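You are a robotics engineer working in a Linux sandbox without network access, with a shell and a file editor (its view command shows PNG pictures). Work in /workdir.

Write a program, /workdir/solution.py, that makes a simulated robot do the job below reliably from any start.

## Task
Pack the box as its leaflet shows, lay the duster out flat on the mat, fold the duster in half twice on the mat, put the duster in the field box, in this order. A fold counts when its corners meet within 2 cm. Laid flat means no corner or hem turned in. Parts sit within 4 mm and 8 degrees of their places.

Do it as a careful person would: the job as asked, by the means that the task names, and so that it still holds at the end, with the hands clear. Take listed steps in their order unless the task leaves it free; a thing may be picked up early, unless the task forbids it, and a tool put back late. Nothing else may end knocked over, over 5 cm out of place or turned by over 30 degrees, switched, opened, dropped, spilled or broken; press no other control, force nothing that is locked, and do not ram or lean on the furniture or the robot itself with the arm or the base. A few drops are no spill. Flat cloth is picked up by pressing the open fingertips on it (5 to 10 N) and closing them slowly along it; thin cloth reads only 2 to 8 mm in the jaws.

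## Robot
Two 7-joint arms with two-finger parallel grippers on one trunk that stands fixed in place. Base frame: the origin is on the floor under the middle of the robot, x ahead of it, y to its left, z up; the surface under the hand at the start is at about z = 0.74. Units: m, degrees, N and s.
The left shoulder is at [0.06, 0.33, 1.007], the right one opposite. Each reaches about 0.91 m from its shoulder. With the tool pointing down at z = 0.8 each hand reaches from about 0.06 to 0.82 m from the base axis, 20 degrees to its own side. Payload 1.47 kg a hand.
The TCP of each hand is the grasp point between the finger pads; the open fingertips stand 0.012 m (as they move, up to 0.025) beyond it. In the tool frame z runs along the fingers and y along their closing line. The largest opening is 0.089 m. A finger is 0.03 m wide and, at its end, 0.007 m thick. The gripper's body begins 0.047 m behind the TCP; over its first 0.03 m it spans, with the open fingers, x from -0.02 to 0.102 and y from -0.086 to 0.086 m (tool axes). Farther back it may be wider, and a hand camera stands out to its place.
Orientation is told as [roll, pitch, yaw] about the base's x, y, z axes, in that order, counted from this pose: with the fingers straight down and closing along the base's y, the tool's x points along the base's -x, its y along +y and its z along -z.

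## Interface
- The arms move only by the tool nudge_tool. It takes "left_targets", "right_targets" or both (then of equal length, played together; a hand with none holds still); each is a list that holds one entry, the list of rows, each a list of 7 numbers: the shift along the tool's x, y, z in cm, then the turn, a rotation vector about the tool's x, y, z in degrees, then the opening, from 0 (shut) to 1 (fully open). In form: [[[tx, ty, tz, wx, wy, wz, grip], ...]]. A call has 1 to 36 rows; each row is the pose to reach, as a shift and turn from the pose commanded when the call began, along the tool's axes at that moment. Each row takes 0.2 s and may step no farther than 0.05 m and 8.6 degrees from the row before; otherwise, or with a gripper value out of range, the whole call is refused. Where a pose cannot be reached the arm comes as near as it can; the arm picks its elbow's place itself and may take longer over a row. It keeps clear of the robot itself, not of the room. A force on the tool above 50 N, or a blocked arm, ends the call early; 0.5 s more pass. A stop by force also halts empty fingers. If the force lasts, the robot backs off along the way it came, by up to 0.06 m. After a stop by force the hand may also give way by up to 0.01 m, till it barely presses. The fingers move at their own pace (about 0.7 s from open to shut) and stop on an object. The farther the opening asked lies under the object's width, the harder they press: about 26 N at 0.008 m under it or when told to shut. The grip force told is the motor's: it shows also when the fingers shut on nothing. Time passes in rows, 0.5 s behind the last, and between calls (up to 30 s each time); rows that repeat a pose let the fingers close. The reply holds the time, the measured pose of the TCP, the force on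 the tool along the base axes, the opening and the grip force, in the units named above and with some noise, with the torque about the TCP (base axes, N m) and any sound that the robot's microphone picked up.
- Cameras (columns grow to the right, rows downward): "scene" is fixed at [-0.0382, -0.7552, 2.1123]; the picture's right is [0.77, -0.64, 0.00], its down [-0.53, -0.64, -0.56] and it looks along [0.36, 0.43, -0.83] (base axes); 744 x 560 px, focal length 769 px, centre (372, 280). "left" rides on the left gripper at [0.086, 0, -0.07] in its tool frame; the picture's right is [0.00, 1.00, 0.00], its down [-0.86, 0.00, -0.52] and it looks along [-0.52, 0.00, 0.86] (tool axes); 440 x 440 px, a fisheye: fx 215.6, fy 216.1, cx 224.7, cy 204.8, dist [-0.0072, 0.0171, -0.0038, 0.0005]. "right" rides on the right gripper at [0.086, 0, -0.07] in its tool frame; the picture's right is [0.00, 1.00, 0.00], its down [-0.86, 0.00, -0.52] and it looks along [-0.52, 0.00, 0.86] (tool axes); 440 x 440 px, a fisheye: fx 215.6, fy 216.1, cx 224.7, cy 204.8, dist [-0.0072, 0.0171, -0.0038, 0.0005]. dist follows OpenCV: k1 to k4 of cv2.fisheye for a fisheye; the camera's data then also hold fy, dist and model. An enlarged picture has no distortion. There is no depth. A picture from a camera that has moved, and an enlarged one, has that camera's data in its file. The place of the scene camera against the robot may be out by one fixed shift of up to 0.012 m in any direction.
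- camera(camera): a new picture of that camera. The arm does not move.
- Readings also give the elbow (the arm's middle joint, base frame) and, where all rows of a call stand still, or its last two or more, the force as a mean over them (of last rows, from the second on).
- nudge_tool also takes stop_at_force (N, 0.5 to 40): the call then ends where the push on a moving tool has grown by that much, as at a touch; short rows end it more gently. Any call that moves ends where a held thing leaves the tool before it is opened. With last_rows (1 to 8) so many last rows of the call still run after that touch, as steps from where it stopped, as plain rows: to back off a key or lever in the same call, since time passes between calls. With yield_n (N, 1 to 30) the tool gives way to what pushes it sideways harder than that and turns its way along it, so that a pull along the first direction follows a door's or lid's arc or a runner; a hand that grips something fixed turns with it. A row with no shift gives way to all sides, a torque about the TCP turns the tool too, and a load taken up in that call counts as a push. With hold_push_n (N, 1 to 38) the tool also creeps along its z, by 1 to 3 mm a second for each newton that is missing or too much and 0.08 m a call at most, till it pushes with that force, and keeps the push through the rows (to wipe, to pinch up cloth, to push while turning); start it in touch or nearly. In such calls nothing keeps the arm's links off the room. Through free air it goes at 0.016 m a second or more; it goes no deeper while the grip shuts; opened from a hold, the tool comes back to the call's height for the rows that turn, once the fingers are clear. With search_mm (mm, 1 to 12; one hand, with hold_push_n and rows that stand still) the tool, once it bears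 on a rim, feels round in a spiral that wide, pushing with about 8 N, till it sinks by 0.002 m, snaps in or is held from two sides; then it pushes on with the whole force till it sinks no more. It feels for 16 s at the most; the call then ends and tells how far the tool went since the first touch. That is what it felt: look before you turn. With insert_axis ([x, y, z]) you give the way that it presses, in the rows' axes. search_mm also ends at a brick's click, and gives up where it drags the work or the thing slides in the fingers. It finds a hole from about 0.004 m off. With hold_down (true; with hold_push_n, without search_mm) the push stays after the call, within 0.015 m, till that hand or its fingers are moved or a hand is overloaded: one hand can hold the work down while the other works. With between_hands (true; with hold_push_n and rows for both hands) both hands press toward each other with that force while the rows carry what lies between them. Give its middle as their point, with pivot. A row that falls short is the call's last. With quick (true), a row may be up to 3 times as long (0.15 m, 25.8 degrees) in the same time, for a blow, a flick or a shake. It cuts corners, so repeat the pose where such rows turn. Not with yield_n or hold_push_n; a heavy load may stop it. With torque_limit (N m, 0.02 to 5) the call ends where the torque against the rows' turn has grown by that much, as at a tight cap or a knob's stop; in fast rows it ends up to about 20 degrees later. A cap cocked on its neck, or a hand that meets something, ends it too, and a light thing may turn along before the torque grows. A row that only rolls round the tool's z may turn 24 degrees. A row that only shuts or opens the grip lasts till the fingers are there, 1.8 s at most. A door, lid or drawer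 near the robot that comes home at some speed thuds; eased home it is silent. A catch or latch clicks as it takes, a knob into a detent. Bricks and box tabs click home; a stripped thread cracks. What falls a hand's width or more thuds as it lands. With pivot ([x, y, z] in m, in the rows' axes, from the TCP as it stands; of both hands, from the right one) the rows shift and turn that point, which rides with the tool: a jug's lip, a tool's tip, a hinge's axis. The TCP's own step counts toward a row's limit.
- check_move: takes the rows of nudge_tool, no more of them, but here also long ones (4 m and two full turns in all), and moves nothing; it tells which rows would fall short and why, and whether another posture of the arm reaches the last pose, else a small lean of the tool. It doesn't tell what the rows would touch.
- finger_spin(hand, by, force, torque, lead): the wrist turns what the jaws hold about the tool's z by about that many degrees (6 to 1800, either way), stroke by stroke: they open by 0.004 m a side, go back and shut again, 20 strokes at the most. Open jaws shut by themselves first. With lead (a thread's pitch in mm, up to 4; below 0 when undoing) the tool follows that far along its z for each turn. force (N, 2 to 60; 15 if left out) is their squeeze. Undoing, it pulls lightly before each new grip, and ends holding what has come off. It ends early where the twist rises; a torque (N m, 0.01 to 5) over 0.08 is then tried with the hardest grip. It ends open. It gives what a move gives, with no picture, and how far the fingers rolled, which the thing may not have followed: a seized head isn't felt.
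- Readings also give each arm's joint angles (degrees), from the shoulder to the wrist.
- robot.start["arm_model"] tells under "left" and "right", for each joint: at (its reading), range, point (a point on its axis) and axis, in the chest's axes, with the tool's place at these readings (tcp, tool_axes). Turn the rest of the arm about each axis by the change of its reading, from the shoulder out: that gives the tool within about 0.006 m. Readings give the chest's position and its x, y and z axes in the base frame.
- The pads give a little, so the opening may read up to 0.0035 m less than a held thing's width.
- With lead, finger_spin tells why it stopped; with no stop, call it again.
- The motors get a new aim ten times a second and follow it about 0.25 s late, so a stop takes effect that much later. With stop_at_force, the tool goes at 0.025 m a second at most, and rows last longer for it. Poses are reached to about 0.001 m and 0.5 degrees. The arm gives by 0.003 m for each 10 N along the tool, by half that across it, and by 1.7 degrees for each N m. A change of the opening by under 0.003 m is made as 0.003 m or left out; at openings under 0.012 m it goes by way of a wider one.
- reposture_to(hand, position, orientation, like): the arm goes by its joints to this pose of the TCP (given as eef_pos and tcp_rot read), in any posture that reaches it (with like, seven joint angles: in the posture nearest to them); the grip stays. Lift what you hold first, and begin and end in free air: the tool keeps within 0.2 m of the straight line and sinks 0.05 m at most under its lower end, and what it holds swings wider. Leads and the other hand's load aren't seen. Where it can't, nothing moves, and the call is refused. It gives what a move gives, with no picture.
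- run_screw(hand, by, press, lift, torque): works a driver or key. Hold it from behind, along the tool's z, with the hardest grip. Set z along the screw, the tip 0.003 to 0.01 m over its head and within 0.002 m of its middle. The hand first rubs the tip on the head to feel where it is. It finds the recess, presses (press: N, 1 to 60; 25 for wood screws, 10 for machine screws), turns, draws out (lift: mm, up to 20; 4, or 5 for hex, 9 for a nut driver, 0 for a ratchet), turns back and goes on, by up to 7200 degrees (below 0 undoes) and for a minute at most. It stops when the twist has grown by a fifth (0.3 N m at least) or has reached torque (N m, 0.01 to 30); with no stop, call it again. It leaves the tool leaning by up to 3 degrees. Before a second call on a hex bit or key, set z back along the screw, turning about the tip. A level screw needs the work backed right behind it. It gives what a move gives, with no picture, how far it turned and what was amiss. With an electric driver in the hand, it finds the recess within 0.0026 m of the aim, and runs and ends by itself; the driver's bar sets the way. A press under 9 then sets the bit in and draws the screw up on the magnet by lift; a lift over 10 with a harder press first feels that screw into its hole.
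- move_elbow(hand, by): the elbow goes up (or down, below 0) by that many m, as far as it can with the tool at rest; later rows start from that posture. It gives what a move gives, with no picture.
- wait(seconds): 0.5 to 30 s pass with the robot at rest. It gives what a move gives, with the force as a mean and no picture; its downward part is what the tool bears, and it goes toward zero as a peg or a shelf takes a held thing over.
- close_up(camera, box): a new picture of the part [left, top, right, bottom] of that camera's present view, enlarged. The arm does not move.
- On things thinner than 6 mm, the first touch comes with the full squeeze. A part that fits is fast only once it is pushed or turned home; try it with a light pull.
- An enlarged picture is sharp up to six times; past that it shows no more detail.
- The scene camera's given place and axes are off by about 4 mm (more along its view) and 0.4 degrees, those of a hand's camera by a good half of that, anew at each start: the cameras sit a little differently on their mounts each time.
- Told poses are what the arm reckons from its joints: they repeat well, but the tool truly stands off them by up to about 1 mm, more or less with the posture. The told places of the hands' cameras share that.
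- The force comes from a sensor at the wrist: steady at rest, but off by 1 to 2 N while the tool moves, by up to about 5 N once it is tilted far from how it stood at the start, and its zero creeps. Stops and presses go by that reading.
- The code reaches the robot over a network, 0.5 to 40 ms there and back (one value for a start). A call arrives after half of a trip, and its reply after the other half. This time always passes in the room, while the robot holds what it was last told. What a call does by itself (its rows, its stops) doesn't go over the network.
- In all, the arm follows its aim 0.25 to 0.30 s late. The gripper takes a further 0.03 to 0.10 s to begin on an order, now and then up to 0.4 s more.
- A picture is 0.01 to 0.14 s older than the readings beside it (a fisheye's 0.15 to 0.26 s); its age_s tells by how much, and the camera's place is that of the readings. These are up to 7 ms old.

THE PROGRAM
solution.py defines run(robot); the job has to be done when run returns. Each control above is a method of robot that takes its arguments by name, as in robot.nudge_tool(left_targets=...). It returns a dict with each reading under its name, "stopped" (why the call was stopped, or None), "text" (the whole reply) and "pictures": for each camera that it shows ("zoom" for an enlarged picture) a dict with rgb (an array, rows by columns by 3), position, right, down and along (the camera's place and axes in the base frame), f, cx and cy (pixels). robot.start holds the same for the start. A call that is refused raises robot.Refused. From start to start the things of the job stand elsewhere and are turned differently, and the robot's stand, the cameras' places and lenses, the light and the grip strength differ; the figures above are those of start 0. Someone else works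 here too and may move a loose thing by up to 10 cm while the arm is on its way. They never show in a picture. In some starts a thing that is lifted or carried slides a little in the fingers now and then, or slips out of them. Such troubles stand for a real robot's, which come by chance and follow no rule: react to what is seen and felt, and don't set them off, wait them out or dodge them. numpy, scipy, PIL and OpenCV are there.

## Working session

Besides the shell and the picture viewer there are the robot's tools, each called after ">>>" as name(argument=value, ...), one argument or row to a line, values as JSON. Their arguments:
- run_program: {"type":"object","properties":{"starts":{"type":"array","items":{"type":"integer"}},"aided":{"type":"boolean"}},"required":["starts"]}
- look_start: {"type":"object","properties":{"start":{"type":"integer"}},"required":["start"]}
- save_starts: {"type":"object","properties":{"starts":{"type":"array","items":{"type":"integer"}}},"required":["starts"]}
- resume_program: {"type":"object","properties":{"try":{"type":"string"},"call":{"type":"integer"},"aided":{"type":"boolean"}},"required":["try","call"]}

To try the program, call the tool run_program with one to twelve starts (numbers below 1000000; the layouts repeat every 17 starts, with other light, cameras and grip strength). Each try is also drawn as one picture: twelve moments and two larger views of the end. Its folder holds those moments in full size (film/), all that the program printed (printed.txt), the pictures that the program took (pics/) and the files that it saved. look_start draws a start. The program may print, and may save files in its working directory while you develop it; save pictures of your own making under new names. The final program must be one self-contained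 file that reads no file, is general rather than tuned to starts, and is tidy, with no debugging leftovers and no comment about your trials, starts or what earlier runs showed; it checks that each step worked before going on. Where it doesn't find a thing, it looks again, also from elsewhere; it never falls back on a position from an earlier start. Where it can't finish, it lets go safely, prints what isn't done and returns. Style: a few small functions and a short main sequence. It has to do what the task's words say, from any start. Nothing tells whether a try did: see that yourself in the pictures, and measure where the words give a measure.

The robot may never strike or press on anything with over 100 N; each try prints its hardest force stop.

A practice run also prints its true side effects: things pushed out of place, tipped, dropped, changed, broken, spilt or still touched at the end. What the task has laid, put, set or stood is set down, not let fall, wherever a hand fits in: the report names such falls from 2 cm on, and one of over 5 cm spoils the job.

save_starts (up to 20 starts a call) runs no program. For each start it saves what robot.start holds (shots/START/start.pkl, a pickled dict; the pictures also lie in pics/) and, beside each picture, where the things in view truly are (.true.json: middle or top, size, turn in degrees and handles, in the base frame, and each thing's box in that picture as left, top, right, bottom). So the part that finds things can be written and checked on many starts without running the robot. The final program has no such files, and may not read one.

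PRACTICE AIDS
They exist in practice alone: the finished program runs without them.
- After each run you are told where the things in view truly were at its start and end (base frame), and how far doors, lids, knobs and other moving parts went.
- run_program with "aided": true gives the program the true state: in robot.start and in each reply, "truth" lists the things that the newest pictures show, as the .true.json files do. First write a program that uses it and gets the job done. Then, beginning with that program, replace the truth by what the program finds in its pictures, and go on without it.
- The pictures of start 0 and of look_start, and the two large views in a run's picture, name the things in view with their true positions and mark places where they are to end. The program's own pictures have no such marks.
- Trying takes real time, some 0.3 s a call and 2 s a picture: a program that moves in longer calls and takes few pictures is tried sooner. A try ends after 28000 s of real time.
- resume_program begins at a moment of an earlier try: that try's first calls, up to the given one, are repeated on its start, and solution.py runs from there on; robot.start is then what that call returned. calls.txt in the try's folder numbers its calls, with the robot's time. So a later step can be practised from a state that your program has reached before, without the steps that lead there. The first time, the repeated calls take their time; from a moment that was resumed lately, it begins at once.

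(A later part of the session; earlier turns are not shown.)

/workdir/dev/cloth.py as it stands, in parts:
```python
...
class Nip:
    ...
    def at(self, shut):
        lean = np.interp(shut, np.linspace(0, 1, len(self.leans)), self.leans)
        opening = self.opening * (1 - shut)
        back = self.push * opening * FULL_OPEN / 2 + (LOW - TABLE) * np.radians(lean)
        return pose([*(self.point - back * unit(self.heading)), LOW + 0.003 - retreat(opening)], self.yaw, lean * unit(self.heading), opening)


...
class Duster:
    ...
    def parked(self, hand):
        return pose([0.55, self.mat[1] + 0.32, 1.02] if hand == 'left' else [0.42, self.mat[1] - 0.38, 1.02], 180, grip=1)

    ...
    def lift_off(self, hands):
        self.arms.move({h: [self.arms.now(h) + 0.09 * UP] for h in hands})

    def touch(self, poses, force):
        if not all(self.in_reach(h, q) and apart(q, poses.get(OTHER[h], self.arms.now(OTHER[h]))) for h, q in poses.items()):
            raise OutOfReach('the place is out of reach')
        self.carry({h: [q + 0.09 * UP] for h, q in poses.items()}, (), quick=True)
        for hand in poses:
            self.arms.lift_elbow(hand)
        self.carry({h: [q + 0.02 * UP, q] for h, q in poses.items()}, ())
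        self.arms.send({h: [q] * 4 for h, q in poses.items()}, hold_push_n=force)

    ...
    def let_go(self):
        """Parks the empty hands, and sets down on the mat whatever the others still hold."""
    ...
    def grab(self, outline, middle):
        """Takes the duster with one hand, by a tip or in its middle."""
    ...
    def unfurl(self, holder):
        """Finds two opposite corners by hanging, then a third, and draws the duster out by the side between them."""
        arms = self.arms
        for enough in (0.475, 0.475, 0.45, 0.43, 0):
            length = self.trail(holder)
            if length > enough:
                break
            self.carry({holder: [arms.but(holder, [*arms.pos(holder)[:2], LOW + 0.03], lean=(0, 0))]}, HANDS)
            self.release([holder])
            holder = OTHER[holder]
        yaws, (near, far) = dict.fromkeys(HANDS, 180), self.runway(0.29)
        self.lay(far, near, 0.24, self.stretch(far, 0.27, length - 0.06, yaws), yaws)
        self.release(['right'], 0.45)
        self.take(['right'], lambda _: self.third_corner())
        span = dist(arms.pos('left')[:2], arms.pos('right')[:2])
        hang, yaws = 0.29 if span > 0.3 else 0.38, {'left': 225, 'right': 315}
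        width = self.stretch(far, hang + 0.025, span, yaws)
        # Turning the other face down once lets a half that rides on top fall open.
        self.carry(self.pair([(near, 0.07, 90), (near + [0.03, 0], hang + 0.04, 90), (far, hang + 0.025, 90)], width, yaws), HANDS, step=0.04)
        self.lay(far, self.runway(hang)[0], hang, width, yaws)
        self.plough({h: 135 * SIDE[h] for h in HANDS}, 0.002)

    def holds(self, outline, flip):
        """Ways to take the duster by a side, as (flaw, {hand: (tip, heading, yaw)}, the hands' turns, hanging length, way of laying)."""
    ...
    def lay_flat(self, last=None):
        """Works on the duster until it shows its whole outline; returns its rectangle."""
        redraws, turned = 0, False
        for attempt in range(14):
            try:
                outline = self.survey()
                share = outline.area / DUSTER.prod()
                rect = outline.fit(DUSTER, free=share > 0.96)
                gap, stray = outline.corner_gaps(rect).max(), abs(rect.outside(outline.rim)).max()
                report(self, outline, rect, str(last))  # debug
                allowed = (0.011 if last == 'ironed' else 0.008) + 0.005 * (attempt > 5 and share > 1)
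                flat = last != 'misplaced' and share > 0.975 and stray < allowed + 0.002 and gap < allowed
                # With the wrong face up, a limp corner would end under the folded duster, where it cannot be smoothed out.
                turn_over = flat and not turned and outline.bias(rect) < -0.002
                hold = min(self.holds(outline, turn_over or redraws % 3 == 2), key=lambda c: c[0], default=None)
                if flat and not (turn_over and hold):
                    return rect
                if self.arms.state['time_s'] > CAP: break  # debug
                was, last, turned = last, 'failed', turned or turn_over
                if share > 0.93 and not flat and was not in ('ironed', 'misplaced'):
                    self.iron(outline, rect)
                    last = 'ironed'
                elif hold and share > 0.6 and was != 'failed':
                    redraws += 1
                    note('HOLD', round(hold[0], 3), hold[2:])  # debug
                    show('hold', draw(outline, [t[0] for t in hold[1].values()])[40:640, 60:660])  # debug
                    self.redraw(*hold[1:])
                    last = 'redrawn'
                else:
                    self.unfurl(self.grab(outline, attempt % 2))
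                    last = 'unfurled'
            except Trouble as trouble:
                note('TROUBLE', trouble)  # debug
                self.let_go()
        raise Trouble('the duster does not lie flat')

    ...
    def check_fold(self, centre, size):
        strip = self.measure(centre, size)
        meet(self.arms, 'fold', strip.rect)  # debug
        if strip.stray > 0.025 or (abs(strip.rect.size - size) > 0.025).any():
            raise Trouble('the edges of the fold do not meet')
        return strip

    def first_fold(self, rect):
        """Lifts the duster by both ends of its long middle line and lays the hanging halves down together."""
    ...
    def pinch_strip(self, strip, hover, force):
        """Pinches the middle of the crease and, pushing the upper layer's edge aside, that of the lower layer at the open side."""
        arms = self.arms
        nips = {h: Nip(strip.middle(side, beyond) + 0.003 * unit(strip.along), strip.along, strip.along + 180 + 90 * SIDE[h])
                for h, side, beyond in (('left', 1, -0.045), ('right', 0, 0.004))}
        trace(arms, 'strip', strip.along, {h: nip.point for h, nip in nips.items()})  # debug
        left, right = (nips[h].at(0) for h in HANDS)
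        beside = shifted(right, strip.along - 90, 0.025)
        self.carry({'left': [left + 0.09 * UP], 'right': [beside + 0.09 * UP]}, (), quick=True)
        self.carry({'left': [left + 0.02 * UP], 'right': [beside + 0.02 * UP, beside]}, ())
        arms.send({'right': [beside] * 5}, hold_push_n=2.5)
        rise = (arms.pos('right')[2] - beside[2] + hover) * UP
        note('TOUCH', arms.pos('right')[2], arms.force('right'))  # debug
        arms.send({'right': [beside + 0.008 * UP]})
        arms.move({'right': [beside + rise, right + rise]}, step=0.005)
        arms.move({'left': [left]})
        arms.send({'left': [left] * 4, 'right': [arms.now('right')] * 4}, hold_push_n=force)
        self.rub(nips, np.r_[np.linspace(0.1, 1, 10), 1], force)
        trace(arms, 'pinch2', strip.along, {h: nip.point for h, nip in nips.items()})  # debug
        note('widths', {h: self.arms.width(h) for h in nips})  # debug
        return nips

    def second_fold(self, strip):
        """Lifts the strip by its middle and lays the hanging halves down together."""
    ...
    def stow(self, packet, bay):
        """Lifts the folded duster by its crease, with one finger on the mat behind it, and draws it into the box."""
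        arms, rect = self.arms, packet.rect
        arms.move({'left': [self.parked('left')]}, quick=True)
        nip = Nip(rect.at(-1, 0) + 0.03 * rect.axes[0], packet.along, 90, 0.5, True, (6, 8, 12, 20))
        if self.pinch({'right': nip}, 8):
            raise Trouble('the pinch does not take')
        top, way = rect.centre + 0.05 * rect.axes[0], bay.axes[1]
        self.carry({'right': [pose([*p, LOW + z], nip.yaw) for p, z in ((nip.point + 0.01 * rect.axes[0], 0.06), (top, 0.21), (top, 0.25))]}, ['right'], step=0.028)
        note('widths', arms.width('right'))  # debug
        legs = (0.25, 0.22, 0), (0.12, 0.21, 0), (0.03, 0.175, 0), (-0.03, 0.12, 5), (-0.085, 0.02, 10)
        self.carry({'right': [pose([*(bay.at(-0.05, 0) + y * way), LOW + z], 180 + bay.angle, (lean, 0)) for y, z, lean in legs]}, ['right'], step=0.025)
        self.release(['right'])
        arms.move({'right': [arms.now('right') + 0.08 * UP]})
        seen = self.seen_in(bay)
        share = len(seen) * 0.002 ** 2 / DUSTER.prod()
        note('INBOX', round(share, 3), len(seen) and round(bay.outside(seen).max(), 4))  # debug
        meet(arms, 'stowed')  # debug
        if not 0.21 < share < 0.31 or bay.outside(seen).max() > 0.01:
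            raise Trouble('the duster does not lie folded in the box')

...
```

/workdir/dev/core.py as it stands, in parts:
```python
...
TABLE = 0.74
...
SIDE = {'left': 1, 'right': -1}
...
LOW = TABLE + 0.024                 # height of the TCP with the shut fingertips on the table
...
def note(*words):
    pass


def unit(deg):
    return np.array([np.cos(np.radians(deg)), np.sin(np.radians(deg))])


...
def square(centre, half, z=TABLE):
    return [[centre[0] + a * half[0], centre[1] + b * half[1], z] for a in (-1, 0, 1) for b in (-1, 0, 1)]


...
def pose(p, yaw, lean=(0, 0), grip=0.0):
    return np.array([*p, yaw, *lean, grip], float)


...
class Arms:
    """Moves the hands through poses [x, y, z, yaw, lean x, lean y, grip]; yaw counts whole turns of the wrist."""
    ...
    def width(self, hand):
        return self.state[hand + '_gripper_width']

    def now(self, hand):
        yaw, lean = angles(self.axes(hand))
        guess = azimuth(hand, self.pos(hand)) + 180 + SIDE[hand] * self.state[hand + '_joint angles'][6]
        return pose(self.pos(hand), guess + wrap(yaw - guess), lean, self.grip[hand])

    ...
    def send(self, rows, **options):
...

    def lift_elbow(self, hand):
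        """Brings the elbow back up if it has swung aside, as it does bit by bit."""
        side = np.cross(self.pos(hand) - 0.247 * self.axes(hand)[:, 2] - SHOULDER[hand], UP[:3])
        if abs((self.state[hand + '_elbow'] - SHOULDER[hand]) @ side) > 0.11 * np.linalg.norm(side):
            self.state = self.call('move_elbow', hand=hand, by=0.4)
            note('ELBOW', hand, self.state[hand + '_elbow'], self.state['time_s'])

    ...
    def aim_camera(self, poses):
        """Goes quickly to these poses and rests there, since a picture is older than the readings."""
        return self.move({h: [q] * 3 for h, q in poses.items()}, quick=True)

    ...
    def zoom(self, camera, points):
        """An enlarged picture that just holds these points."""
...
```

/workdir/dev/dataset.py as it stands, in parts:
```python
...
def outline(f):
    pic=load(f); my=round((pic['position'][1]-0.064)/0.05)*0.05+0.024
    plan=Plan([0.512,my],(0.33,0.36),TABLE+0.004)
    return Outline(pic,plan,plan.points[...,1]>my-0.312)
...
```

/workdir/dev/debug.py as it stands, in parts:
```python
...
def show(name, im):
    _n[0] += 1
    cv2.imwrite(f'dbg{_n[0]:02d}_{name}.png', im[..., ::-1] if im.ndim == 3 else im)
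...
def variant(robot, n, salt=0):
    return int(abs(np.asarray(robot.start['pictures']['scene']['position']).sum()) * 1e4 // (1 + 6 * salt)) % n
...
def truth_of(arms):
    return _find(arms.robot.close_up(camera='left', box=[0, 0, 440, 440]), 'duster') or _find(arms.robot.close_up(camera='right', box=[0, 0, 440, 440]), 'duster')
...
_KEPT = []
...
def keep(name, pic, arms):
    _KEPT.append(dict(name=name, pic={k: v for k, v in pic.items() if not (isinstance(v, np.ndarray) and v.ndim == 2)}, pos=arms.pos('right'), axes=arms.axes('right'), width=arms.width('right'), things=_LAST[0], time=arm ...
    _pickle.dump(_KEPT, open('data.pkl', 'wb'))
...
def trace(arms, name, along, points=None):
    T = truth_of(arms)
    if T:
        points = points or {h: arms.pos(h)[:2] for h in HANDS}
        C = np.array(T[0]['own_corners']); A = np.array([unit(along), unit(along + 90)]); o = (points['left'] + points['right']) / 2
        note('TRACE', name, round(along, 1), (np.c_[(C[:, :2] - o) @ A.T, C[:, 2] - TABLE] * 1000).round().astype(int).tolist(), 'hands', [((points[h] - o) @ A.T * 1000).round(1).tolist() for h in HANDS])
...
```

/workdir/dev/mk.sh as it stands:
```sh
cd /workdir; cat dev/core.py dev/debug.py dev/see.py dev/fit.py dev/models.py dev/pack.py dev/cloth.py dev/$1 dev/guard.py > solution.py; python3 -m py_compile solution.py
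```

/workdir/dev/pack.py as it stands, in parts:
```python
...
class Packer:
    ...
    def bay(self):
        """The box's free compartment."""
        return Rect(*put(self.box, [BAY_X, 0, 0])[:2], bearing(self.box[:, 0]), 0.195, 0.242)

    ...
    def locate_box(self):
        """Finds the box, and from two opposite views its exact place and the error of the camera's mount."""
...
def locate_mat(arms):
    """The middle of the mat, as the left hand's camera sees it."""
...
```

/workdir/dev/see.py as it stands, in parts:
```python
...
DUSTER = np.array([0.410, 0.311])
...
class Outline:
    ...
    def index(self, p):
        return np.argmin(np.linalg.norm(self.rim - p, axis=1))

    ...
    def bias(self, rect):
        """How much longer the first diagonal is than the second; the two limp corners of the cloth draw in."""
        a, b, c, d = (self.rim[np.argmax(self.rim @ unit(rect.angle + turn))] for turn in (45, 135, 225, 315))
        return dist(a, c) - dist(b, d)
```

```bash
cd /workdir && for s in 36 44 50; do echo == $s; grep -B4 '^TROUBLE the hand was' runs/088_start$s/log.txt | grep -E 'NOTE|TROUBLE' | cut -c1-170; done; sed -n '1,/^PACKED/p' runs/088_start36/log.txt | grep -E '^(GRIP|CARRY|TROUBLE|EXAMINE|SEATED|HELD|DOWN|PULL)' | tail -42 | cut -c1-150
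```

```text
== 36
  NOTE ['heard: thud', 'stopped in row 10 (right hand): the held thing left the tool; the commanded pose is now the measured one']
TROUBLE the hand was stopped on its way [('cell c', [0.378, -0.056, 0.778], 0)]
  NOTE ['heard: thud', 'stopped in row 13 (right hand): the held thing left the tool; the commanded pose is now the measured one']
TROUBLE the hand was stopped on its way [('cell c', [0.363, -0.233, 0.77], 90)]
  NOTE ['stopped in row 2 (right hand): the held thing left the tool; the commanded pose is now the measured one']
TROUBLE the hand was stopped on its way [('cell c', [0.361, -0.003, 0.764], 90)]
== 44
  NOTE ['stopped in row 4 (right hand): the held thing left the tool; the commanded pose is now the measured one']
TROUBLE the hand was stopped on its way [('flight', [0.477, -0.274, 0.801], 0), ('flight', [0.628, -0.479, 0.757], 90)]
== 50
  NOTE ['stopped in row 4 (right hand): the held thing left the tool; the commanded pose is now the measured one']
TROUBLE the hand was stopped on its way [('flight', [0.554, -0.421, 0.796], 3), ('flight', [0.62, -0.469, 0.795], 0)]
DOWN -0.9 [-0.2  0.3  0.7] [-0.03, -0.05, 0.0]
SEATED propeller tube 0.91 ('true-est', [1.4, -1.0, -0.5], 'yaw', 0, 'tilt', 0)
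GRIP cell checker False [  0.558  -0.448   0.817 122.713   0.      0.      0.451] gap 0.0103
GRIP cell checker False [  0.558  -0.448   0.817 123.848   0.      0.      0.451] gap 0.011
CARRY 0.986
DOWN -0.1 [0.  0.  0.6] [0.01, -0.08, 0.0]
GRIP cell checker True [  0.361  -0.004   0.812 270.879   0.      0.      0.451] gap 0.1619
GRIP cell checker True [ 0.36  -0.003  0.812 89.926  0.     0.     0.451] gap 0.084
GRIP cell checker True [ 0.36  -0.003  0.812 89.882  0.     0.     0.451] gap 0.0843
CARRY 0.984
TROUBLE the hand was stopped on its way [('cell c', [0.378, -0.056, 0.778], 0)]
SEATED cell checker 0.03 ('true-est', [-98.6, 364.2, -6.0], 'yaw', 0.9, 'tilt', 0)
EXAMINE cell checker [ 0.385 -0.075  0.778] 0.94 [ 0.377 -0.055  0.777] tilt 0 ('true-est', [0.5, -0.5, 0.5], 'yaw', -0.0, 'tilt', 0)
GRIP cell checker True [ 0.377 -0.055  0.812 91.002  0.     0.     0.451] gap 0.0702
CARRY 0.983
TROUBLE the hand was stopped on its way [('cell c', [0.363, -0.233, 0.77], 90)]
SEATED cell checker 0.03 ('true-est', [-113.4, 187.1, -14.0], 'yaw', -0.0, 'tilt', 90)
EXAMINE cell checker [ 0.359 -0.227  0.764] 0.84 [ 0.362 -0.232  0.771] tilt 90 ('true-est', [0.7, -0.8, -0.8], 'yaw', 0.3, 'tilt', 90)
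GRIP cell checker False [  0.342  -0.232   0.796 179.666   0.     -0.      0.09 ] gap 0.0104
CARRY 0.872
DOWN -4.3 [-0.5  0.1 -0.1] [0.0, -0.06, 0.0]
EXAMINE cell checker [ 0.359 -0.004  0.764] 0.91 [ 0.36  -0.005  0.764] tilt 90 ('true-est', [1.0, -0.9, 0.3], 'yaw', -0.6, 'tilt', 90)
TROUBLE the hand was stopped on its way [('cell c', [0.361, -0.003, 0.764], 90)]
SEATED cell checker 0.03 ('true-est', [-115.8, 417.3, -20.0], 'yaw', -42.1, 'tilt', 90)
EXAMINE cell checker [ 0.364 -0.044  0.804] 0.92 [ 0.36  -0.003  0.764] tilt 91 ('true-est', [0.7, -0.4, 0.3], 'yaw', 0.3, 'tilt', 90)
GRIP cell checker False [  0.363  -0.005   0.776 137.699   0.     -0.      0.09 ] gap 0.0914
CARRY 0.805
DOWN -0.1 [-0.7  0.2  0.9] [0.0, -0.06, -0.01]
EXAMINE cell checker [ 0.359 -0.004  0.764] 0.91 [ 0.358 -0.005  0.764] tilt 90 ('true-est', [-0.1, -0.1, 0.1], 'yaw', -0.3, 'tilt', 90)
CARRY 0.867
DOWN 0.9 [-0.5 -0.3  1. ] [-0.04, -0.12, -0.05]
EXAMINE cell checker [ 0.365 -0.055  0.818] 0.9 [ 0.36  -0.004  0.779] tilt 1 ('true-est', [0.2, 0.2, -0.8], 'yaw', 0.2, 'tilt', 0)
GRIP cell checker False [  0.36   -0.004   0.814 136.824   0.     -0.      0.09 ] gap 0.0912
CARRY 0.844
DOWN -0.2 [-0.5  0.3  0.7] [-0.03, -0.06, -0.01]
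GRIP cell checker True [  0.36   -0.003   0.812 270.509   0.      0.      0.451] gap 0.1641
GRIP cell checker True [ 0.36  -0.004  0.812 89.882  0.     0.     0.451] gap 0.0844
GRIP cell checker True [ 0.359 -0.003  0.812 89.868  0.     0.     0.451] gap 0.0851
CARRY 0.983
HELD 1.0 [-0.718 -0.836 -0.789] [-0.     0.354 -0.001] ('true-est', [-0.0, -0.6, 0.9], 'yaw', -0.7, 'tilt', 0)
DOWN -0.5 [-0.4  0.7  0.5] [0.04, -0.07, 0.01]
SEATED cell checker 0.97 ('true-est', [0.7, -0.8, 0.0], 'yaw', -0.1, 'tilt', 0)
```

```bash
cd /workdir && cp dev/cloth.py dev/cloth_088.py && python3 - <<'EOF'
import re
def sub(f,a,b):
    s=open(f).read(); assert s.count(a)==1,(f,a,s.count(a)); open(f,'w').write(s.replace(a,b))
sub('dev/core.py',"def lift_elbow(self, hand):","def lift_elbow(self, hand, slack=0.11):")
sub('dev/core.py',"> 0.11 * np.linalg.norm(side)","> slack * np.linalg.norm(side)")
c='dev/cloth.py'
sub(c,"""        for hand in poses:
            self.arms.lift_elbow(hand)""","""        for hand in poses:
            self.arms.lift_elbow(hand, 0.055)""")
sub(c,"(0.475, 0.475, 0.45, 0.43, 0)","(0.475, 0.47, 0.445, 0)")
sub(c,"        redraws, turned = 0, False\n","        redraws, bias = 0, 0\n")
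sub(c,"""                turn_over = flat and not turned and outline.bias(rect) < -0.002
                hold = min(self.holds(outline, turn_over or redraws % 3 == 2), key=lambda c: c[0], default=None)
                if flat and not (turn_over and hold):
                    return rect
                if self.arms.state['time_s'] > CAP: break  # debug
                was, last, turned = last, 'failed', turned or turn_over
""","""                bias += np.clip(outline.bias(rect), -0.012, 0.012) * (share > 0.97)
                wrong_face = bias < -0.007 and attempt < 10
                flip = wrong_face or redraws % 3 == 2
                hold = min(self.holds(outline, flip), key=lambda c: c[0], default=None)
                if flat and not (wrong_face and hold):
                    return rect
                if self.arms.state['time_s'] > CAP: break  # debug
                was, last = last, 'failed'
""")
sub(c,"elif hold and share > 0.6 and was != 'failed':","elif hold and share > (0.5 if was == 'unfurled' and hold[0] < 0.04 else 0.6) and was != 'failed':")
sub(c,"""                    last = 'redrawn'
""","""                    last, bias = 'redrawn', np.clip(-bias, -0.012, 0.012) if flip else bias
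""")
sub(c,"""                    self.unfurl(self.grab(outline, attempt % 2))
""","""                    bias = 0
                    self.unfurl(self.grab(outline, attempt % 2))
""")
sub(c,"""+ 0.003 * unit(strip.along), strip.along, strip.along + 180 + 90 * SIDE[h])
                for h, side, beyond in (('left', 1, -0.045), ('right', 0, 0.004))}""","""+ lead * unit(strip.along), strip.along, strip.along + 180 + 90 * SIDE[h])
                for h, side, beyond, lead in (('left', 1, -0.045, 0.005), ('right', 0, 0.004, 0.003))}""")
sub(c,"""        note('widths', arms.width('right'))  # debug
""","""        note('widths', arms.width('right'))  # debug
        trace(arms, 'carried', packet.along)  # debug
""")
EOF
cat > dev/x36.py <<'EOF'


CAP = 300


def own(d, along, order):
    T = truth_of(d.arms)
    C = np.array(T[0]['own_corners'])
    return C


def views(d, corner, along, name):
    for yaw, back in ((along + 90, 0.01), (along + 135, 0.03), (along + 180, 0.01)):
        d.arms.aim_camera({'right': pose([*(corner - back * unit(yaw)), 0.85], yaw, grip=1), 'left': d.parked('left')})
        keep(name, d.arms.zoom('right', square(corner - 0.025 * unit(along - 45), (0.06, 0.06), TABLE + 0.01)), d.arms)
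        _KEPT[-1]['along'] = along
        show('corner', _KEPT[-1]['pic']['rgb'])


def run(robot):
    arms = Arms(robot)
    mat = locate_mat(arms)
    d, packer = Duster(arms, mat), Packer(arms, mat)
    force = (2.5, 4)[variant(robot, 2)]
    note('VARIANT', force)
    try:
        strip = d.first_fold(d.lay_flat())
        S = np.array(truth_of(arms)[0]['own_corners'])
        flat = [l for l in open('log.txt') if l.startswith('TRACE flat')][-1]
        F = np.array(eval(flat[flat.index('[['):flat.index(' hands')]))
        top = max(np.argsort(F[:, 1])[:2], key=lambda i: S[i, :2] @ unit(strip.along))
        packet = d.second_fold(strip)
        A = packet.rect.axes
        for k in range(3):
            views(d, packet.rect.at(1, -1), packet.along, 'corner')
            C = np.array(truth_of(arms)[0]['own_corners'])[:, :2]
            rest = np.delete(C, top, 0) @ A.T
            s = np.array([rest[:, 0].max() - 0.004, rest[:, 1].min() + 0.002]) - C[top] @ A.T
            note('NUDGE', k, (s * 1000).round(1))
            if k == 2 or np.linalg.norm(s) < 0.004:
                break
            q = pose([*(C[top] + np.array([-0.036, 0.036]) @ A), LOW + 0.008], packet.along + 135)
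            d.touch({'right': q}, force)
            q = arms.now('right')
            n = int(np.linalg.norm(s) / 0.003) + 1
            arms.send({'right': [q + [*(s @ A * t), 0, 0, 0, 0, 0] for t in np.r_[np.arange(1, n + 1) / n, 1]]}, hold_push_n=force)
            d.lift_off(['right'])
            trace(arms, 'nudged', packet.along)
        packer.locate_box()
        packet = d.check_fold(packet.rect.centre, DUSTER * 0.51)
        d.stow(packet, packer.bay())
    except Trouble as t:
        note('TROUBLE', t)
        d.let_go()
EOF
sh dev/mk.sh x36.py && cat dev/guard.py && cat dev/fake.py | head -40
```

```text
_run = run
def run(robot):
    try:
        _run(robot)
    except Exception:
        import traceback
        note(traceback.format_exc())
        print('EXC', traceback.format_exc().strip().split('\n')[-1][:100])
"""Kinematic stand-in: catches syntax/logic errors and step limits before a slow run."""
import sys, pickle, json, os, numpy as np
from scipy.spatial.transform import Rotation as Rot
R0=np.diag([-1.,1,-1])
class Refused(Exception): pass
class Fake:
    Refused=Refused
    def __init__(s, n=15):
        s.start=pickle.load(open(f'/workdir/shots/{n}/start.pkl','rb'))
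        s.start['truth']=json.load(open(f'/workdir/shots/{n}/pics/000_scene.true.json'))['things']
        s.st=dict(s.start); s.t=0; s.calls=0
    def nudge_tool(s, left_targets=None, right_targets=None, **kw):
        st=dict(s.st); k=3 if kw.get('quick') else 1; n=0
        assert not (left_targets and right_targets) or len(left_targets[0])==len(right_targets[0])
        for h,t in (('left',left_targets),('right',right_targets)):
            if t is None: continue
            rows=np.array(t[0]); assert 1<=len(rows)<=36, len(rows); n=len(rows)
            p0=np.array(st[h+'_eef_pos']); A=Rot.from_euler('xyz',st[h+'_tcp_rot'],degrees=True).as_matrix()@R0
            pp,RR=p0,A; q=list(st[h+'_joint angles']); sg=1 if h=='left' else -1
            sh=np.array([0.06,0.33*sg,1.007])
            for r in rows:
                p=p0+A@r[:3]/100; R=A@Rot.from_rotvec(r[3:6],degrees=True).as_matrix()
                rv=Rot.from_matrix(RR.T@R).as_rotvec(degrees=True)
                assert np.linalg.norm(p-pp)<=0.05*k and np.linalg.norm(rv)<=8.6*k, (np.linalg.norm(p-pp),rv)
                az=lambda p: np.degrees(np.arctan2(p[1]-sh[1],p[0]-sh[0]))
                q[6]+=sg*(-rv[2]-(az(p)-az(pp)))
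                z=R[:,2]; w=p-0.247*z-sh; span=np.hypot(w@z,np.linalg.norm(w-(w@z)*z)-0.076)
                if span>0.642: print('REACH',h,p.round(3),round(span,3))
                if abs(q[6])>176: print('Q7',h,p.round(3),round(q[6]))
                assert 0<=r[6]<=1
                pp,RR=p,R
            st[h+'_eef_pos']=pp.round(4).tolist(); st[h+'_tcp_rot']=Rot.from_matrix(RR@R0).as_euler('xyz',degrees=True).round(1).tolist()
            st[h+'_gripper_width']=max(0.003,rows[-1,6]*0.0887); st[h+'_joint angles']=q
        s.t+=0.2*n+0.5; st['time_s']=round(s.t,1); s.st=st; s.calls+=1
        return st
    def render(s, cam, **kw):
        sys.path.insert(0,'/workdir/dev')
        st=dict(s.st); A=Rot.from_euler('xyz',st[cam+'_tcp_rot'],degrees=True).as_matrix()@R0 if cam!='scene' else None
        pic=dict(position=np.array([0.47,0.05,1.5]),right=np.array([0,-1.,0]),down=np.array([-1.,0,0]),along=np.array([0,0,-1.]),f=500,cx=220,cy=220)
        import cv2
```

>>> run_program(
  starts=[52,53,54,55,56,57,58,59,60,61,62,64],
  aided=true,
)

```text
start 52: the program ran to its end; ended at 321 s after 203 calls; force stops 0; side effects: none; picture: runs/089_start52/film.png
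truly, at the start (base frame, m): flight pack middle [0.572, -0.334, 0.795], turned -120.0 degrees; flight pack middle [0.675, -0.358, 0.795], turned 35.0 degrees; glue bottle middle [0.562, -0.432, 0.791], turned 102.0 degrees; propeller tube middle [0.646, -0.458, 0.807], turned 151.0 degrees; cell checker middle [0.619, -0.533, 0.778], turned 120.0 degrees; duster middle [0.592, 0.066, 0.761], its own corners [[0.542, 0.159, 0.741], [0.497, 0.099, 0.747], [0.696, -0.058, 0.741], [0.589, 0.12, 0.749]], 20% lying open; mat top [0.482, 0.024, 0.74], turned -90.0 degrees; field box top [0.343, -0.421, 0.746], turned -90.0 degrees; charging chart middle [0.243, -0.764, 0.873], turned 0.0 degrees; field box middle [0.375, -0.421, 0.763], turned -90.0 degrees
truly, at the end (base frame, m): flight pack middle [0.572, -0.334, 0.795], turned -120.0 degrees; flight pack middle [0.675, -0.358, 0.795], turned 35.0 degrees; glue bottle middle [0.562, -0.432, 0.791], turned 102.0 degrees; propeller tube middle [0.646, -0.458, 0.807], turned 151.0 degrees; cell checker middle [0.619, -0.533, 0.778], turned 120.0 degrees; duster middle [0.331, -0.379, 0.762], its own corners [[0.394, -0.316, 0.758], [0.274, -0.249, 0.755], [0.329, -0.248, 0.754], [0.381, -0.33, 0.771]], 27% lying open; mat top [0.482, 0.024, 0.74], turned -90.0 degrees; field box top [0.343, -0.421, 0.746], turned -90.0 degrees; field box middle [0.375, -0.421, 0.763], turned -90.0 degrees; folded teal t-shirt middle [0.378, 0.461, 0.771], turned -89.0 degrees; folded teal t-shirt middle [0.376, 0.453, 0.75], turned -91.0 degrees; field box leaflet middle [0.831, -0.359, 0.873], turned -97.0 degrees

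start 53: the program ran to its end; ended at 313 s after 203 calls; force stops 0; side effects: none; picture: runs/089_start53/film.png
truly, at the start (base frame, m): flight pack middle [0.556, -0.217, 0.795], turned -31.0 degrees; flight pack middle [0.603, -0.375, 0.795], turned -69.0 degrees; glue bottle middle [0.565, -0.317, 0.791], turned 136.0 degrees; propeller tube middle [0.665, -0.21, 0.807], turned 82.0 degrees; cell checker middle [0.558, -0.449, 0.778], turned 124.0 degrees; duster middle [0.619, 0.193, 0.762], its own corners [[0.566, 0.287, 0.741], [0.531, 0.225, 0.753], [0.707, 0.058, 0.744], [0.609, 0.256, 0.763]], 20% lying open; mat top [0.482, 0.124, 0.74], turned -90.0 degrees; field box top [0.343, -0.321, 0.746], turned -90.0 degrees; field box middle [0.375, -0.321, 0.763], turned -90.0 degrees
truly, at the end (base frame, m): flight pack middle [0.556, -0.217, 0.795], turned -31.0 degrees; flight pack middle [0.603, -0.375, 0.795], turned -69.0 degrees; glue bottle middle [0.565, -0.317, 0.791], turned 136.0 degrees; propeller tube middle [0.665, -0.21, 0.807], turned 82.0 degrees; cell checker middle [0.558, -0.449, 0.778], turned 124.0 degrees; duster middle [0.341, -0.327, 0.75], its own corners [[0.419, -0.231, 0.749], [0.417, -0.223, 0.749], [0.413, -0.219, 0.75], [0.397, -0.232, 0.767]], 27% lying open; mat top [0.482, 0.124, 0.74], turned -90.0 degrees; field box top [0.343, -0.321, 0.746], turned -90.0 degrees; field box middle [0.375, -0.321, 0.763], turned -90.0 degrees; folded teal t-shirt middle [0.378, 0.561, 0.771], turned -89.0 degrees; folded teal t-shirt middle [0.376, 0.553, 0.75], turned -91.0 degrees; charging chart middle [0.243, -0.664, 0.873], turned 0.0 degrees; carton of wheels middle [0.937, 0.41, 1.236], turned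 -88.0 degrees

start 54: the program ran to its end; ended at 472 s after 285 calls; force stops 0; side effects: none; picture: runs/089_start54/film.png
truly, at the start (base frame, m): flight pack middle [0.554, -0.442, 0.795], turned -119.0 degrees; flight pack middle [0.633, -0.552, 0.795], turned -25.0 degrees; glue bottle middle [0.626, -0.492, 0.791], turned 41.0 degrees; propeller tube middle [0.604, -0.364, 0.807], turned 176.0 degrees; cell checker middle [0.622, -0.287, 0.778], turned -72.0 degrees; duster middle [0.666, 0.005, 0.762], its own corners [[0.605, 0.087, 0.741], [0.569, 0.022, 0.747], [0.776, -0.113, 0.746], [0.716, 0.078, 0.741]], 19% lying open; mat top [0.482, 0.024, 0.74], turned -90.0 degrees; field box top [0.344, -0.421, 0.746], turned -90.0 degrees; field box middle [0.375, -0.421, 0.763], turned -90.0 degrees
truly, at the end (base frame, m): flight pack middle [0.554, -0.442, 0.795], turned -119.0 degrees; flight pack middle [0.633, -0.552, 0.795], turned -25.0 degrees; glue bottle middle [0.626, -0.492, 0.791], turned 41.0 degrees; propeller tube middle [0.604, -0.364, 0.807], turned 176.0 degrees; cell checker middle [0.622, -0.287, 0.778], turned -72.0 degrees; duster middle [0.353, -0.427, 0.75], its own corners [[0.434, -0.337, 0.747], [0.429, -0.329, 0.747], [0.431, -0.326, 0.755], [0.427, -0.333, 0.765]], 26% lying open; mat top [0.482, 0.024, 0.74], turned -90.0 degrees; field box top [0.344, -0.421, 0.746], turned -90.0 degrees; field box middle [0.375, -0.421, 0.763], turned -90.0 degrees; folded teal t-shirt middle [0.378, 0.461, 0.771], turned -89.0 degrees; folded teal t-shirt middle [0.376, 0.453, 0.75], turned -91.0 degrees; charging chart middle [0.243, -0.764, 0.873], turned 0.0 degrees

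start 55: the program ran to its end; ended at 260 s after 161 calls; force stops 0; side effects: none; picture: runs/089_start55/film.png
truly, at the start (base frame, m): flight pack middle [0.573, -0.399, 0.795], turned -76.0 degrees; flight pack middle [0.629, -0.392, 0.795], turned -90.0 degrees; glue bottle middle [0.649, -0.498, 0.791], turned 60.0 degrees; propeller tube middle [0.657, -0.307, 0.807], turned -171.0 degrees; cell checker middle [0.582, -0.488, 0.778], turned 131.0 degrees; duster middle [0.688, 0.021, 0.763], its own corners [[0.624, 0.107, 0.741], [0.597, 0.017, 0.748], [0.799, -0.068, 0.741], [0.64, 0.078, 0.784]], 18% lying open; mat top [0.482, 0.024, 0.74], turned -90.0 degrees; field box top [0.343, -0.421, 0.746], turned -90.0 degrees; charging chart middle [0.243, -0.764, 0.873], turned 0.0 degrees; field box middle [0.375, -0.421, 0.763], turned -90.0 degrees
truly, at the end (base frame, m): flight pack middle [0.573, -0.399, 0.795], turned -76.0 degrees; flight pack middle [0.629, -0.392, 0.795], turned -90.0 degrees; glue bottle middle [0.649, -0.498, 0.791], turned 60.0 degrees; propeller tube middle [0.657, -0.307, 0.807], turned -171.0 degrees; cell checker middle [0.582, -0.488, 0.778], turned 131.0 degrees; duster middle [0.347, -0.432, 0.75], its own corners [[0.416, -0.331, 0.753], [0.437, -0.355, 0.75], [0.423, -0.332, 0.747], [0.409, -0.343, 0.755]], 26% lying open; mat top [0.482, 0.024, 0.74], turned -90.0 degrees; field box top [0.343, -0.421, 0.746], turned -90.0 degrees; field box middle [0.375, -0.421, 0.763], turned -90.0 degrees; folded teal t-shirt middle [0.378, 0.461, 0.771], turned -89.0 degrees; folded teal t-shirt middle [0.376, 0.453, 0.75], turned -91.0 degrees; charging chart middle [0.243, -0.764, 0.873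], turned 0.0 degrees; carton of wheels middle [0.937, 0.31, 1.236], turned -88.0 degrees

start 56: the program ran to its end; ended at 197 s after 108 calls; force stops 0; side effects: none; picture: runs/089_start56/film.png
truly, at the start (base frame, m): flight pack middle [0.581, -0.298, 0.795], turned -87.0 degrees; flight pack middle [0.652, -0.301, 0.795], turned -133.0 degrees; glue bottle middle [0.556, -0.403, 0.791], turned -24.0 degrees; propeller tube middle [0.652, -0.373, 0.807], turned -107.0 degrees; cell checker middle [0.589, -0.534, 0.778], turned 133.0 degrees; duster middle [0.691, 0.079, 0.762], its own corners [[0.655, 0.162, 0.741], [0.601, 0.102, 0.741], [0.737, -0.06, 0.741], [0.664, 0.11, 0.79]], 17% lying open; mat top [0.482, 0.024, 0.74], turned -90.0 degrees; field box top [0.343, -0.421, 0.746], turned -90.0 degrees; charging chart middle [0.243, -0.764, 0.873], turned 0.0 degrees; field box middle [0.375, -0.421, 0.763], turned -90.0 degrees
truly, at the end (base frame, m): flight pack middle [0.581, -0.298, 0.795], turned -87.0 degrees; flight pack middle [0.652, -0.301, 0.795], turned -133.0 degrees; glue bottle middle [0.556, -0.403, 0.791], turned -24.0 degrees; propeller tube middle [0.652, -0.373, 0.807], turned -107.0 degrees; cell checker middle [0.589, -0.534, 0.778], turned 133.0 degrees; duster middle [0.508, -0.001, 0.741], its own corners [[0.302, -0.157, 0.741], [0.307, 0.158, 0.741], [0.718, 0.149, 0.741], [0.706, -0.156, 0.753]], 100% lying open; mat top [0.482, 0.024, 0.74], turned -90.0 degrees; field box top [0.343, -0.421, 0.746], turned -90.0 degrees; field box middle [0.375, -0.421, 0.763], turned -90.0 degrees; folded teal t-shirt middle [0.378, 0.461, 0.771], turned -89.0 degrees; folded teal t-shirt middle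 [0.376, 0.453, 0.75], turned -91.0 degrees

start 57: the program ran to its end; ended at 322 s after 175 calls; force stops 0; side effects: none; picture: runs/089_start57/film.png
truly, at the start (base frame, m): flight pack middle [0.563, -0.31, 0.795], turned 49.0 degrees; flight pack middle [0.556, -0.393, 0.795], turned 65.0 degrees; glue bottle middle [0.686, -0.542, 0.791], turned -160.0 degrees; propeller tube middle [0.649, -0.461, 0.807], turned 117.0 degrees; cell checker middle [0.677, -0.316, 0.778], turned -128.0 degrees; duster middle [0.652, 0.011, 0.763], its own corners [[0.598, 0.089, 0.741], [0.559, 0.022, 0.747], [0.758, -0.084, 0.763], [0.623, 0.066, 0.781]], 18% lying open; mat top [0.482, 0.024, 0.74], turned -90.0 degrees; field box top [0.344, -0.421, 0.746], turned -90.0 degrees; charging chart middle [0.243, -0.764, 0.873], turned 0.0 degrees; field box middle [0.375, -0.421, 0.763], turned -90.0 degrees
truly, at the end (base frame, m): flight pack middle [0.563, -0.31, 0.795], turned 49.0 degrees; flight pack middle [0.556, -0.393, 0.795], turned 65.0 degrees; glue bottle middle [0.686, -0.542, 0.791], turned -160.0 degrees; propeller tube middle [0.649, -0.461, 0.807], turned 117.0 degrees; cell checker middle [0.677, -0.316, 0.778], turned -128.0 degrees; duster middle [0.387, -0.021, 0.741], its own corners [[0.212, -0.178, 0.741], [0.176, 0.124, 0.73], [0.589, 0.147, 0.741], [0.591, -0.161, 0.741]], 99% lying open; mat top [0.482, 0.024, 0.74], turned -90.0 degrees; field box top [0.344, -0.421, 0.746], turned -90.0 degrees; field box middle [0.375, -0.421, 0.763], turned -90.0 degrees; folded teal t-shirt middle [0.378, 0.461, 0.771], turned -89.0 degrees; folded teal t-shirt middle [0.376, 0.453, 0.75], turned -91.0 degrees

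start 58: the program ran to its end; ended at 303 s after 199 calls; force stops 0; side effects: none; picture: runs/089_start58/film.png
truly, at the start (base frame, m): flight pack middle [0.472, -0.585, 0.795], turned -90.0 degrees; flight pack middle [0.597, -0.318, 0.795], turned 163.0 degrees; glue bottle middle [0.671, -0.346, 0.791], turned 14.0 degrees; propeller tube middle [0.554, -0.459, 0.807], turned 107.0 degrees; cell checker middle [0.664, -0.404, 0.778], turned 81.0 degrees; duster middle [0.58, 0.056, 0.76], its own corners [[0.527, 0.15, 0.741], [0.481, 0.082, 0.748], [0.683, -0.082, 0.741], [0.572, 0.126, 0.747]], 20% lying open; mat top [0.482, 0.024, 0.74], turned -90.0 degrees; field box top [0.343, -0.421, 0.746], turned -90.0 degrees; field box middle [0.375, -0.421, 0.763], turned -90.0 degrees
truly, at the end (base frame, m): flight pack middle [0.472, -0.585, 0.795], turned -90.0 degrees; flight pack middle [0.597, -0.318, 0.795], turned 163.0 degrees; glue bottle middle [0.671, -0.346, 0.791], turned 14.0 degrees; propeller tube middle [0.554, -0.459, 0.807], turned 107.0 degrees; cell checker middle [0.664, -0.404, 0.778], turned 81.0 degrees; duster middle [0.35, -0.423, 0.75], its own corners [[0.431, -0.325, 0.755], [0.413, -0.325, 0.763], [0.432, -0.332, 0.747], [0.427, -0.326, 0.752]], 26% lying open; mat top [0.482, 0.024, 0.74], turned -90.0 degrees; field box top [0.343, -0.421, 0.746], turned -90.0 degrees; field box middle [0.375, -0.421, 0.763], turned -90.0 degrees; folded teal t-shirt middle [0.378, 0.461, 0.771], turned -89.0 degrees; folded teal t-shirt middle [0.376, 0.453, 0.75], turned -91.0 degrees; charging chart middle [0.243, -0.764, 0.873], turned 0.0 degrees

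start 59: the program ran to its end; ended at 452 s after 273 calls; force stops 0; side effects: none; picture: runs/089_start59/film.png
truly, at the start (base frame, m): flight pack middle [0.686, -0.327, 0.795], turned -131.0 degrees; flight pack middle [0.547, -0.287, 0.795], turned 8.0 degrees; glue bottle middle [0.567, -0.233, 0.791], turned 123.0 degrees; propeller tube middle [0.64, -0.191, 0.807], turned -92.0 degrees; cell checker middle [0.679, -0.441, 0.778], turned 87.0 degrees; duster middle [0.673, 0.103, 0.763], its own corners [[0.62, 0.199, 0.741], [0.57, 0.119, 0.751], [0.777, 0.001, 0.741], [0.668, 0.119, 0.791]], 17% lying open; mat top [0.482, 0.124, 0.74], turned -90.0 degrees; field box top [0.343, -0.321, 0.746], turned -90.0 degrees; charging chart middle [0.243, -0.664, 0.873], turned 0.0 degrees; field box middle [0.375, -0.321, 0.763], turned -90.0 degrees
truly, at the end (base frame, m): flight pack middle [0.686, -0.327, 0.795], turned -131.0 degrees; flight pack middle [0.547, -0.287, 0.795], turned 8.0 degrees; glue bottle middle [0.567, -0.233, 0.791], turned 123.0 degrees; propeller tube middle [0.64, -0.191, 0.807], turned -92.0 degrees; cell checker middle [0.679, -0.441, 0.778], turned 87.0 degrees; duster middle [0.353, -0.32, 0.75], its own corners [[0.433, -0.223, 0.747], [0.417, -0.235, 0.751], [0.422, -0.215, 0.762], [0.429, -0.244, 0.761]], 25% lying open; mat top [0.482, 0.124, 0.74], turned -90.0 degrees; field box top [0.343, -0.321, 0.746], turned -90.0 degrees; field box middle [0.375, -0.321, 0.763], turned -90.0 degrees; folded teal t-shirt middle [0.378, 0.561, 0.771], turned -89.0 degrees; folded teal t-shirt middle [0.376, 0.553, 0.75], turned -91.0 degrees; charging chart middle [0.243, -0.664, 0.873], turned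 0.0 degrees

start 60: the program ran to its end; ended at 299 s after 188 calls; force stops 0; side effects: none; picture: runs/089_start60/film.png
truly, at the start (base frame, m): flight pack middle [0.635, -0.551, 0.795], turned 59.0 degrees; flight pack middle [0.504, -0.59, 0.795], turned -6.0 degrees; glue bottle middle [0.565, -0.504, 0.791], turned -115.0 degrees; propeller tube middle [0.555, -0.348, 0.807], turned 18.0 degrees; cell checker middle [0.601, -0.406, 0.778], turned 90.0 degrees; duster middle [0.575, 0.004, 0.76], its own corners [[0.536, 0.104, 0.741], [0.478, 0.043, 0.741], [0.647, -0.127, 0.741], [0.701, 0.019, 0.741]], 22% lying open; mat top [0.482, 0.024, 0.74], turned -90.0 degrees; field box top [0.343, -0.421, 0.746], turned -90.0 degrees; charging chart middle [0.243, -0.764, 0.873], turned 0.0 degrees; field box middle [0.375, -0.421, 0.763], turned -90.0 degrees
truly, at the end (base frame, m): flight pack middle [0.635, -0.551, 0.795], turned 59.0 degrees; flight pack middle [0.504, -0.59, 0.795], turned -6.0 degrees; glue bottle middle [0.565, -0.504, 0.791], turned -115.0 degrees; propeller tube middle [0.555, -0.348, 0.807], turned 18.0 degrees; cell checker middle [0.601, -0.406, 0.778], turned 90.0 degrees; duster middle [0.329, -0.376, 0.761], its own corners [[0.362, -0.244, 0.741], [0.394, -0.322, 0.751], [0.419, -0.317, 0.747], [0.207, -0.273, 0.741]], 32% lying open; mat top [0.482, 0.024, 0.74], turned -90.0 degrees; field box top [0.343, -0.421, 0.746], turned -90.0 degrees; field box middle [0.375, -0.421, 0.763], turned -90.0 degrees; folded teal t-shirt middle [0.378, 0.461, 0.771], turned -89.0 degrees; folded teal t-shirt middle [0.376, 0.453, 0.75], turned -91.0 degrees

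start 61: the program ran to its end; ended at 334 s after 217 calls; force stops 0; side effects: none; picture: runs/089_start61/film.png
truly, at the start (base frame, m): flight pack middle [0.562, -0.365, 0.795], turned 36.0 degrees; flight pack middle [0.653, -0.39, 0.795], turned -30.0 degrees; glue bottle middle [0.546, -0.492, 0.791], turned 172.0 degrees; propeller tube middle [0.584, -0.287, 0.807], turned -164.0 degrees; cell checker middle [0.676, -0.285, 0.778], turned 1.0 degrees; duster middle [0.607, 0.083, 0.761], its own corners [[0.535, 0.173, 0.741], [0.513, 0.097, 0.752], [0.699, -0.016, 0.741], [0.605, 0.16, 0.762]], 20% lying open; mat top [0.482, 0.074, 0.74], turned -90.0 degrees; field box top [0.343, -0.371, 0.746], turned -90.0 degrees; field box middle [0.375, -0.371, 0.763], turned -90.0 degrees
truly, at the end (base frame, m): flight pack middle [0.562, -0.365, 0.795], turned 36.0 degrees; flight pack middle [0.653, -0.39, 0.795], turned -30.0 degrees; glue bottle middle [0.546, -0.492, 0.791], turned 172.0 degrees; propeller tube middle [0.584, -0.287, 0.807], turned -164.0 degrees; cell checker middle [0.676, -0.285, 0.778], turned 1.0 degrees; duster middle [0.353, -0.387, 0.75], its own corners [[0.439, -0.284, 0.747], [0.434, -0.272, 0.752], [0.414, -0.294, 0.751], [0.413, -0.306, 0.771]], 29% lying open; mat top [0.482, 0.074, 0.74], turned -90.0 degrees; field box top [0.343, -0.371, 0.746], turned -90.0 degrees; field box middle [0.375, -0.371, 0.763], turned -90.0 degrees; folded teal t-shirt middle [0.378, 0.511, 0.771], turned -89.0 degrees; folded teal t-shirt middle [0.376, 0.503, 0.75], turned -91.0 degrees; charging chart middle [0.243, -0.714, 0.873], turned 0.0 degrees

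start 62: the program ran to its end; ended at 319 s after 172 calls; force stops 0; side effects: none; picture: runs/089_start62/film.png
truly, at the start (base frame, m): flight pack middle [0.565, -0.413, 0.795], turned 140.0 degrees; flight pack middle [0.63, -0.5, 0.795], turned -115.0 degrees; glue bottle middle [0.603, -0.306, 0.791], turned 177.0 degrees; propeller tube middle [0.642, -0.443, 0.807], turned 72.0 degrees; cell checker middle [0.551, -0.535, 0.778], turned -132.0 degrees; duster middle [0.612, 0.044, 0.761], its own corners [[0.545, 0.13, 0.741], [0.513, 0.06, 0.741], [0.718, -0.068, 0.751], [0.62, 0.104, 0.741]], 19% lying open; mat top [0.482, 0.024, 0.74], turned -90.0 degrees; field box top [0.343, -0.421, 0.746], turned -90.0 degrees; charging chart middle [0.243, -0.764, 0.873], turned 0.0 degrees; field box middle [0.375, -0.421, 0.763], turned -90.0 degrees
truly, at the end (base frame, m): flight pack middle [0.565, -0.413, 0.795], turned 140.0 degrees; flight pack middle [0.63, -0.5, 0.795], turned -115.0 degrees; glue bottle middle [0.603, -0.306, 0.791], turned 177.0 degrees; propeller tube middle [0.642, -0.443, 0.807], turned 72.0 degrees; cell checker middle [0.551, -0.535, 0.778], turned -132.0 degrees; duster middle [0.397, 0.005, 0.741], its own corners [[0.617, -0.136, 0.741], [0.562, 0.146, 0.745], [0.187, 0.138, 0.732], [0.203, -0.167, 0.748]], 99% lying open; mat top [0.482, 0.024, 0.74], turned -90.0 degrees; field box top [0.343, -0.421, 0.746], turned -90.0 degrees; field box middle [0.375, -0.421, 0.763], turned -90.0 degrees; folded teal t-shirt middle [0.378, 0.461, 0.771], turned -89.0 degrees; folded teal t-shirt middle [0.376, 0.453, 0.75], turned -91.0 degrees; field box leaflet middle [0.815, -0.303, 0.873], turned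 -87.0 degrees

start 64: the program ran to its end; ended at 331 s after 214 calls; force stops 0; side effects: none; picture: runs/089_start64/film.png
truly, at the start (base frame, m): flight pack middle [0.55, -0.445, 0.795], turned -122.0 degrees; flight pack middle [0.637, -0.526, 0.795], turned -45.0 degrees; glue bottle middle [0.576, -0.573, 0.791], turned 91.0 degrees; propeller tube middle [0.627, -0.343, 0.807], turned 84.0 degrees; cell checker middle [0.632, -0.464, 0.778], turned -45.0 degrees; duster middle [0.625, 0.031, 0.759], its own corners [[0.564, 0.107, 0.741], [0.533, 0.048, 0.741], [0.745, -0.055, 0.741], [0.608, 0.099, 0.741]], 20% lying open; mat top [0.482, 0.024, 0.74], turned -90.0 degrees; field box top [0.344, -0.421, 0.746], turned -90.0 degrees; charging chart middle [0.243, -0.764, 0.873], turned 0.0 degrees; field box middle [0.375, -0.421, 0.763], turned -90.0 degrees
truly, at the end (base frame, m): flight pack middle [0.55, -0.445, 0.795], turned -122.0 degrees; flight pack middle [0.637, -0.526, 0.795], turned -45.0 degrees; glue bottle middle [0.576, -0.573, 0.791], turned 91.0 degrees; propeller tube middle [0.627, -0.343, 0.807], turned 84.0 degrees; cell checker middle [0.632, -0.464, 0.778], turned -45.0 degrees; duster middle [0.344, -0.43, 0.749], its own corners [[0.415, -0.334, 0.747], [0.417, -0.326, 0.747], [0.415, -0.322, 0.752], [0.411, -0.329, 0.754]], 26% lying open; mat top [0.482, 0.024, 0.74], turned -90.0 degrees; field box top [0.344, -0.421, 0.746], turned -90.0 degrees; field box middle [0.375, -0.421, 0.763], turned -90.0 degrees; folded teal t-shirt middle [0.378, 0.461, 0.771], turned -89.0 degrees; folded teal t-shirt middle [0.376, 0.453, 0.75], turned -91.0 degrees; charging chart middle [0.243,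 -0.764, 0.873], turned 0.0 degrees
```

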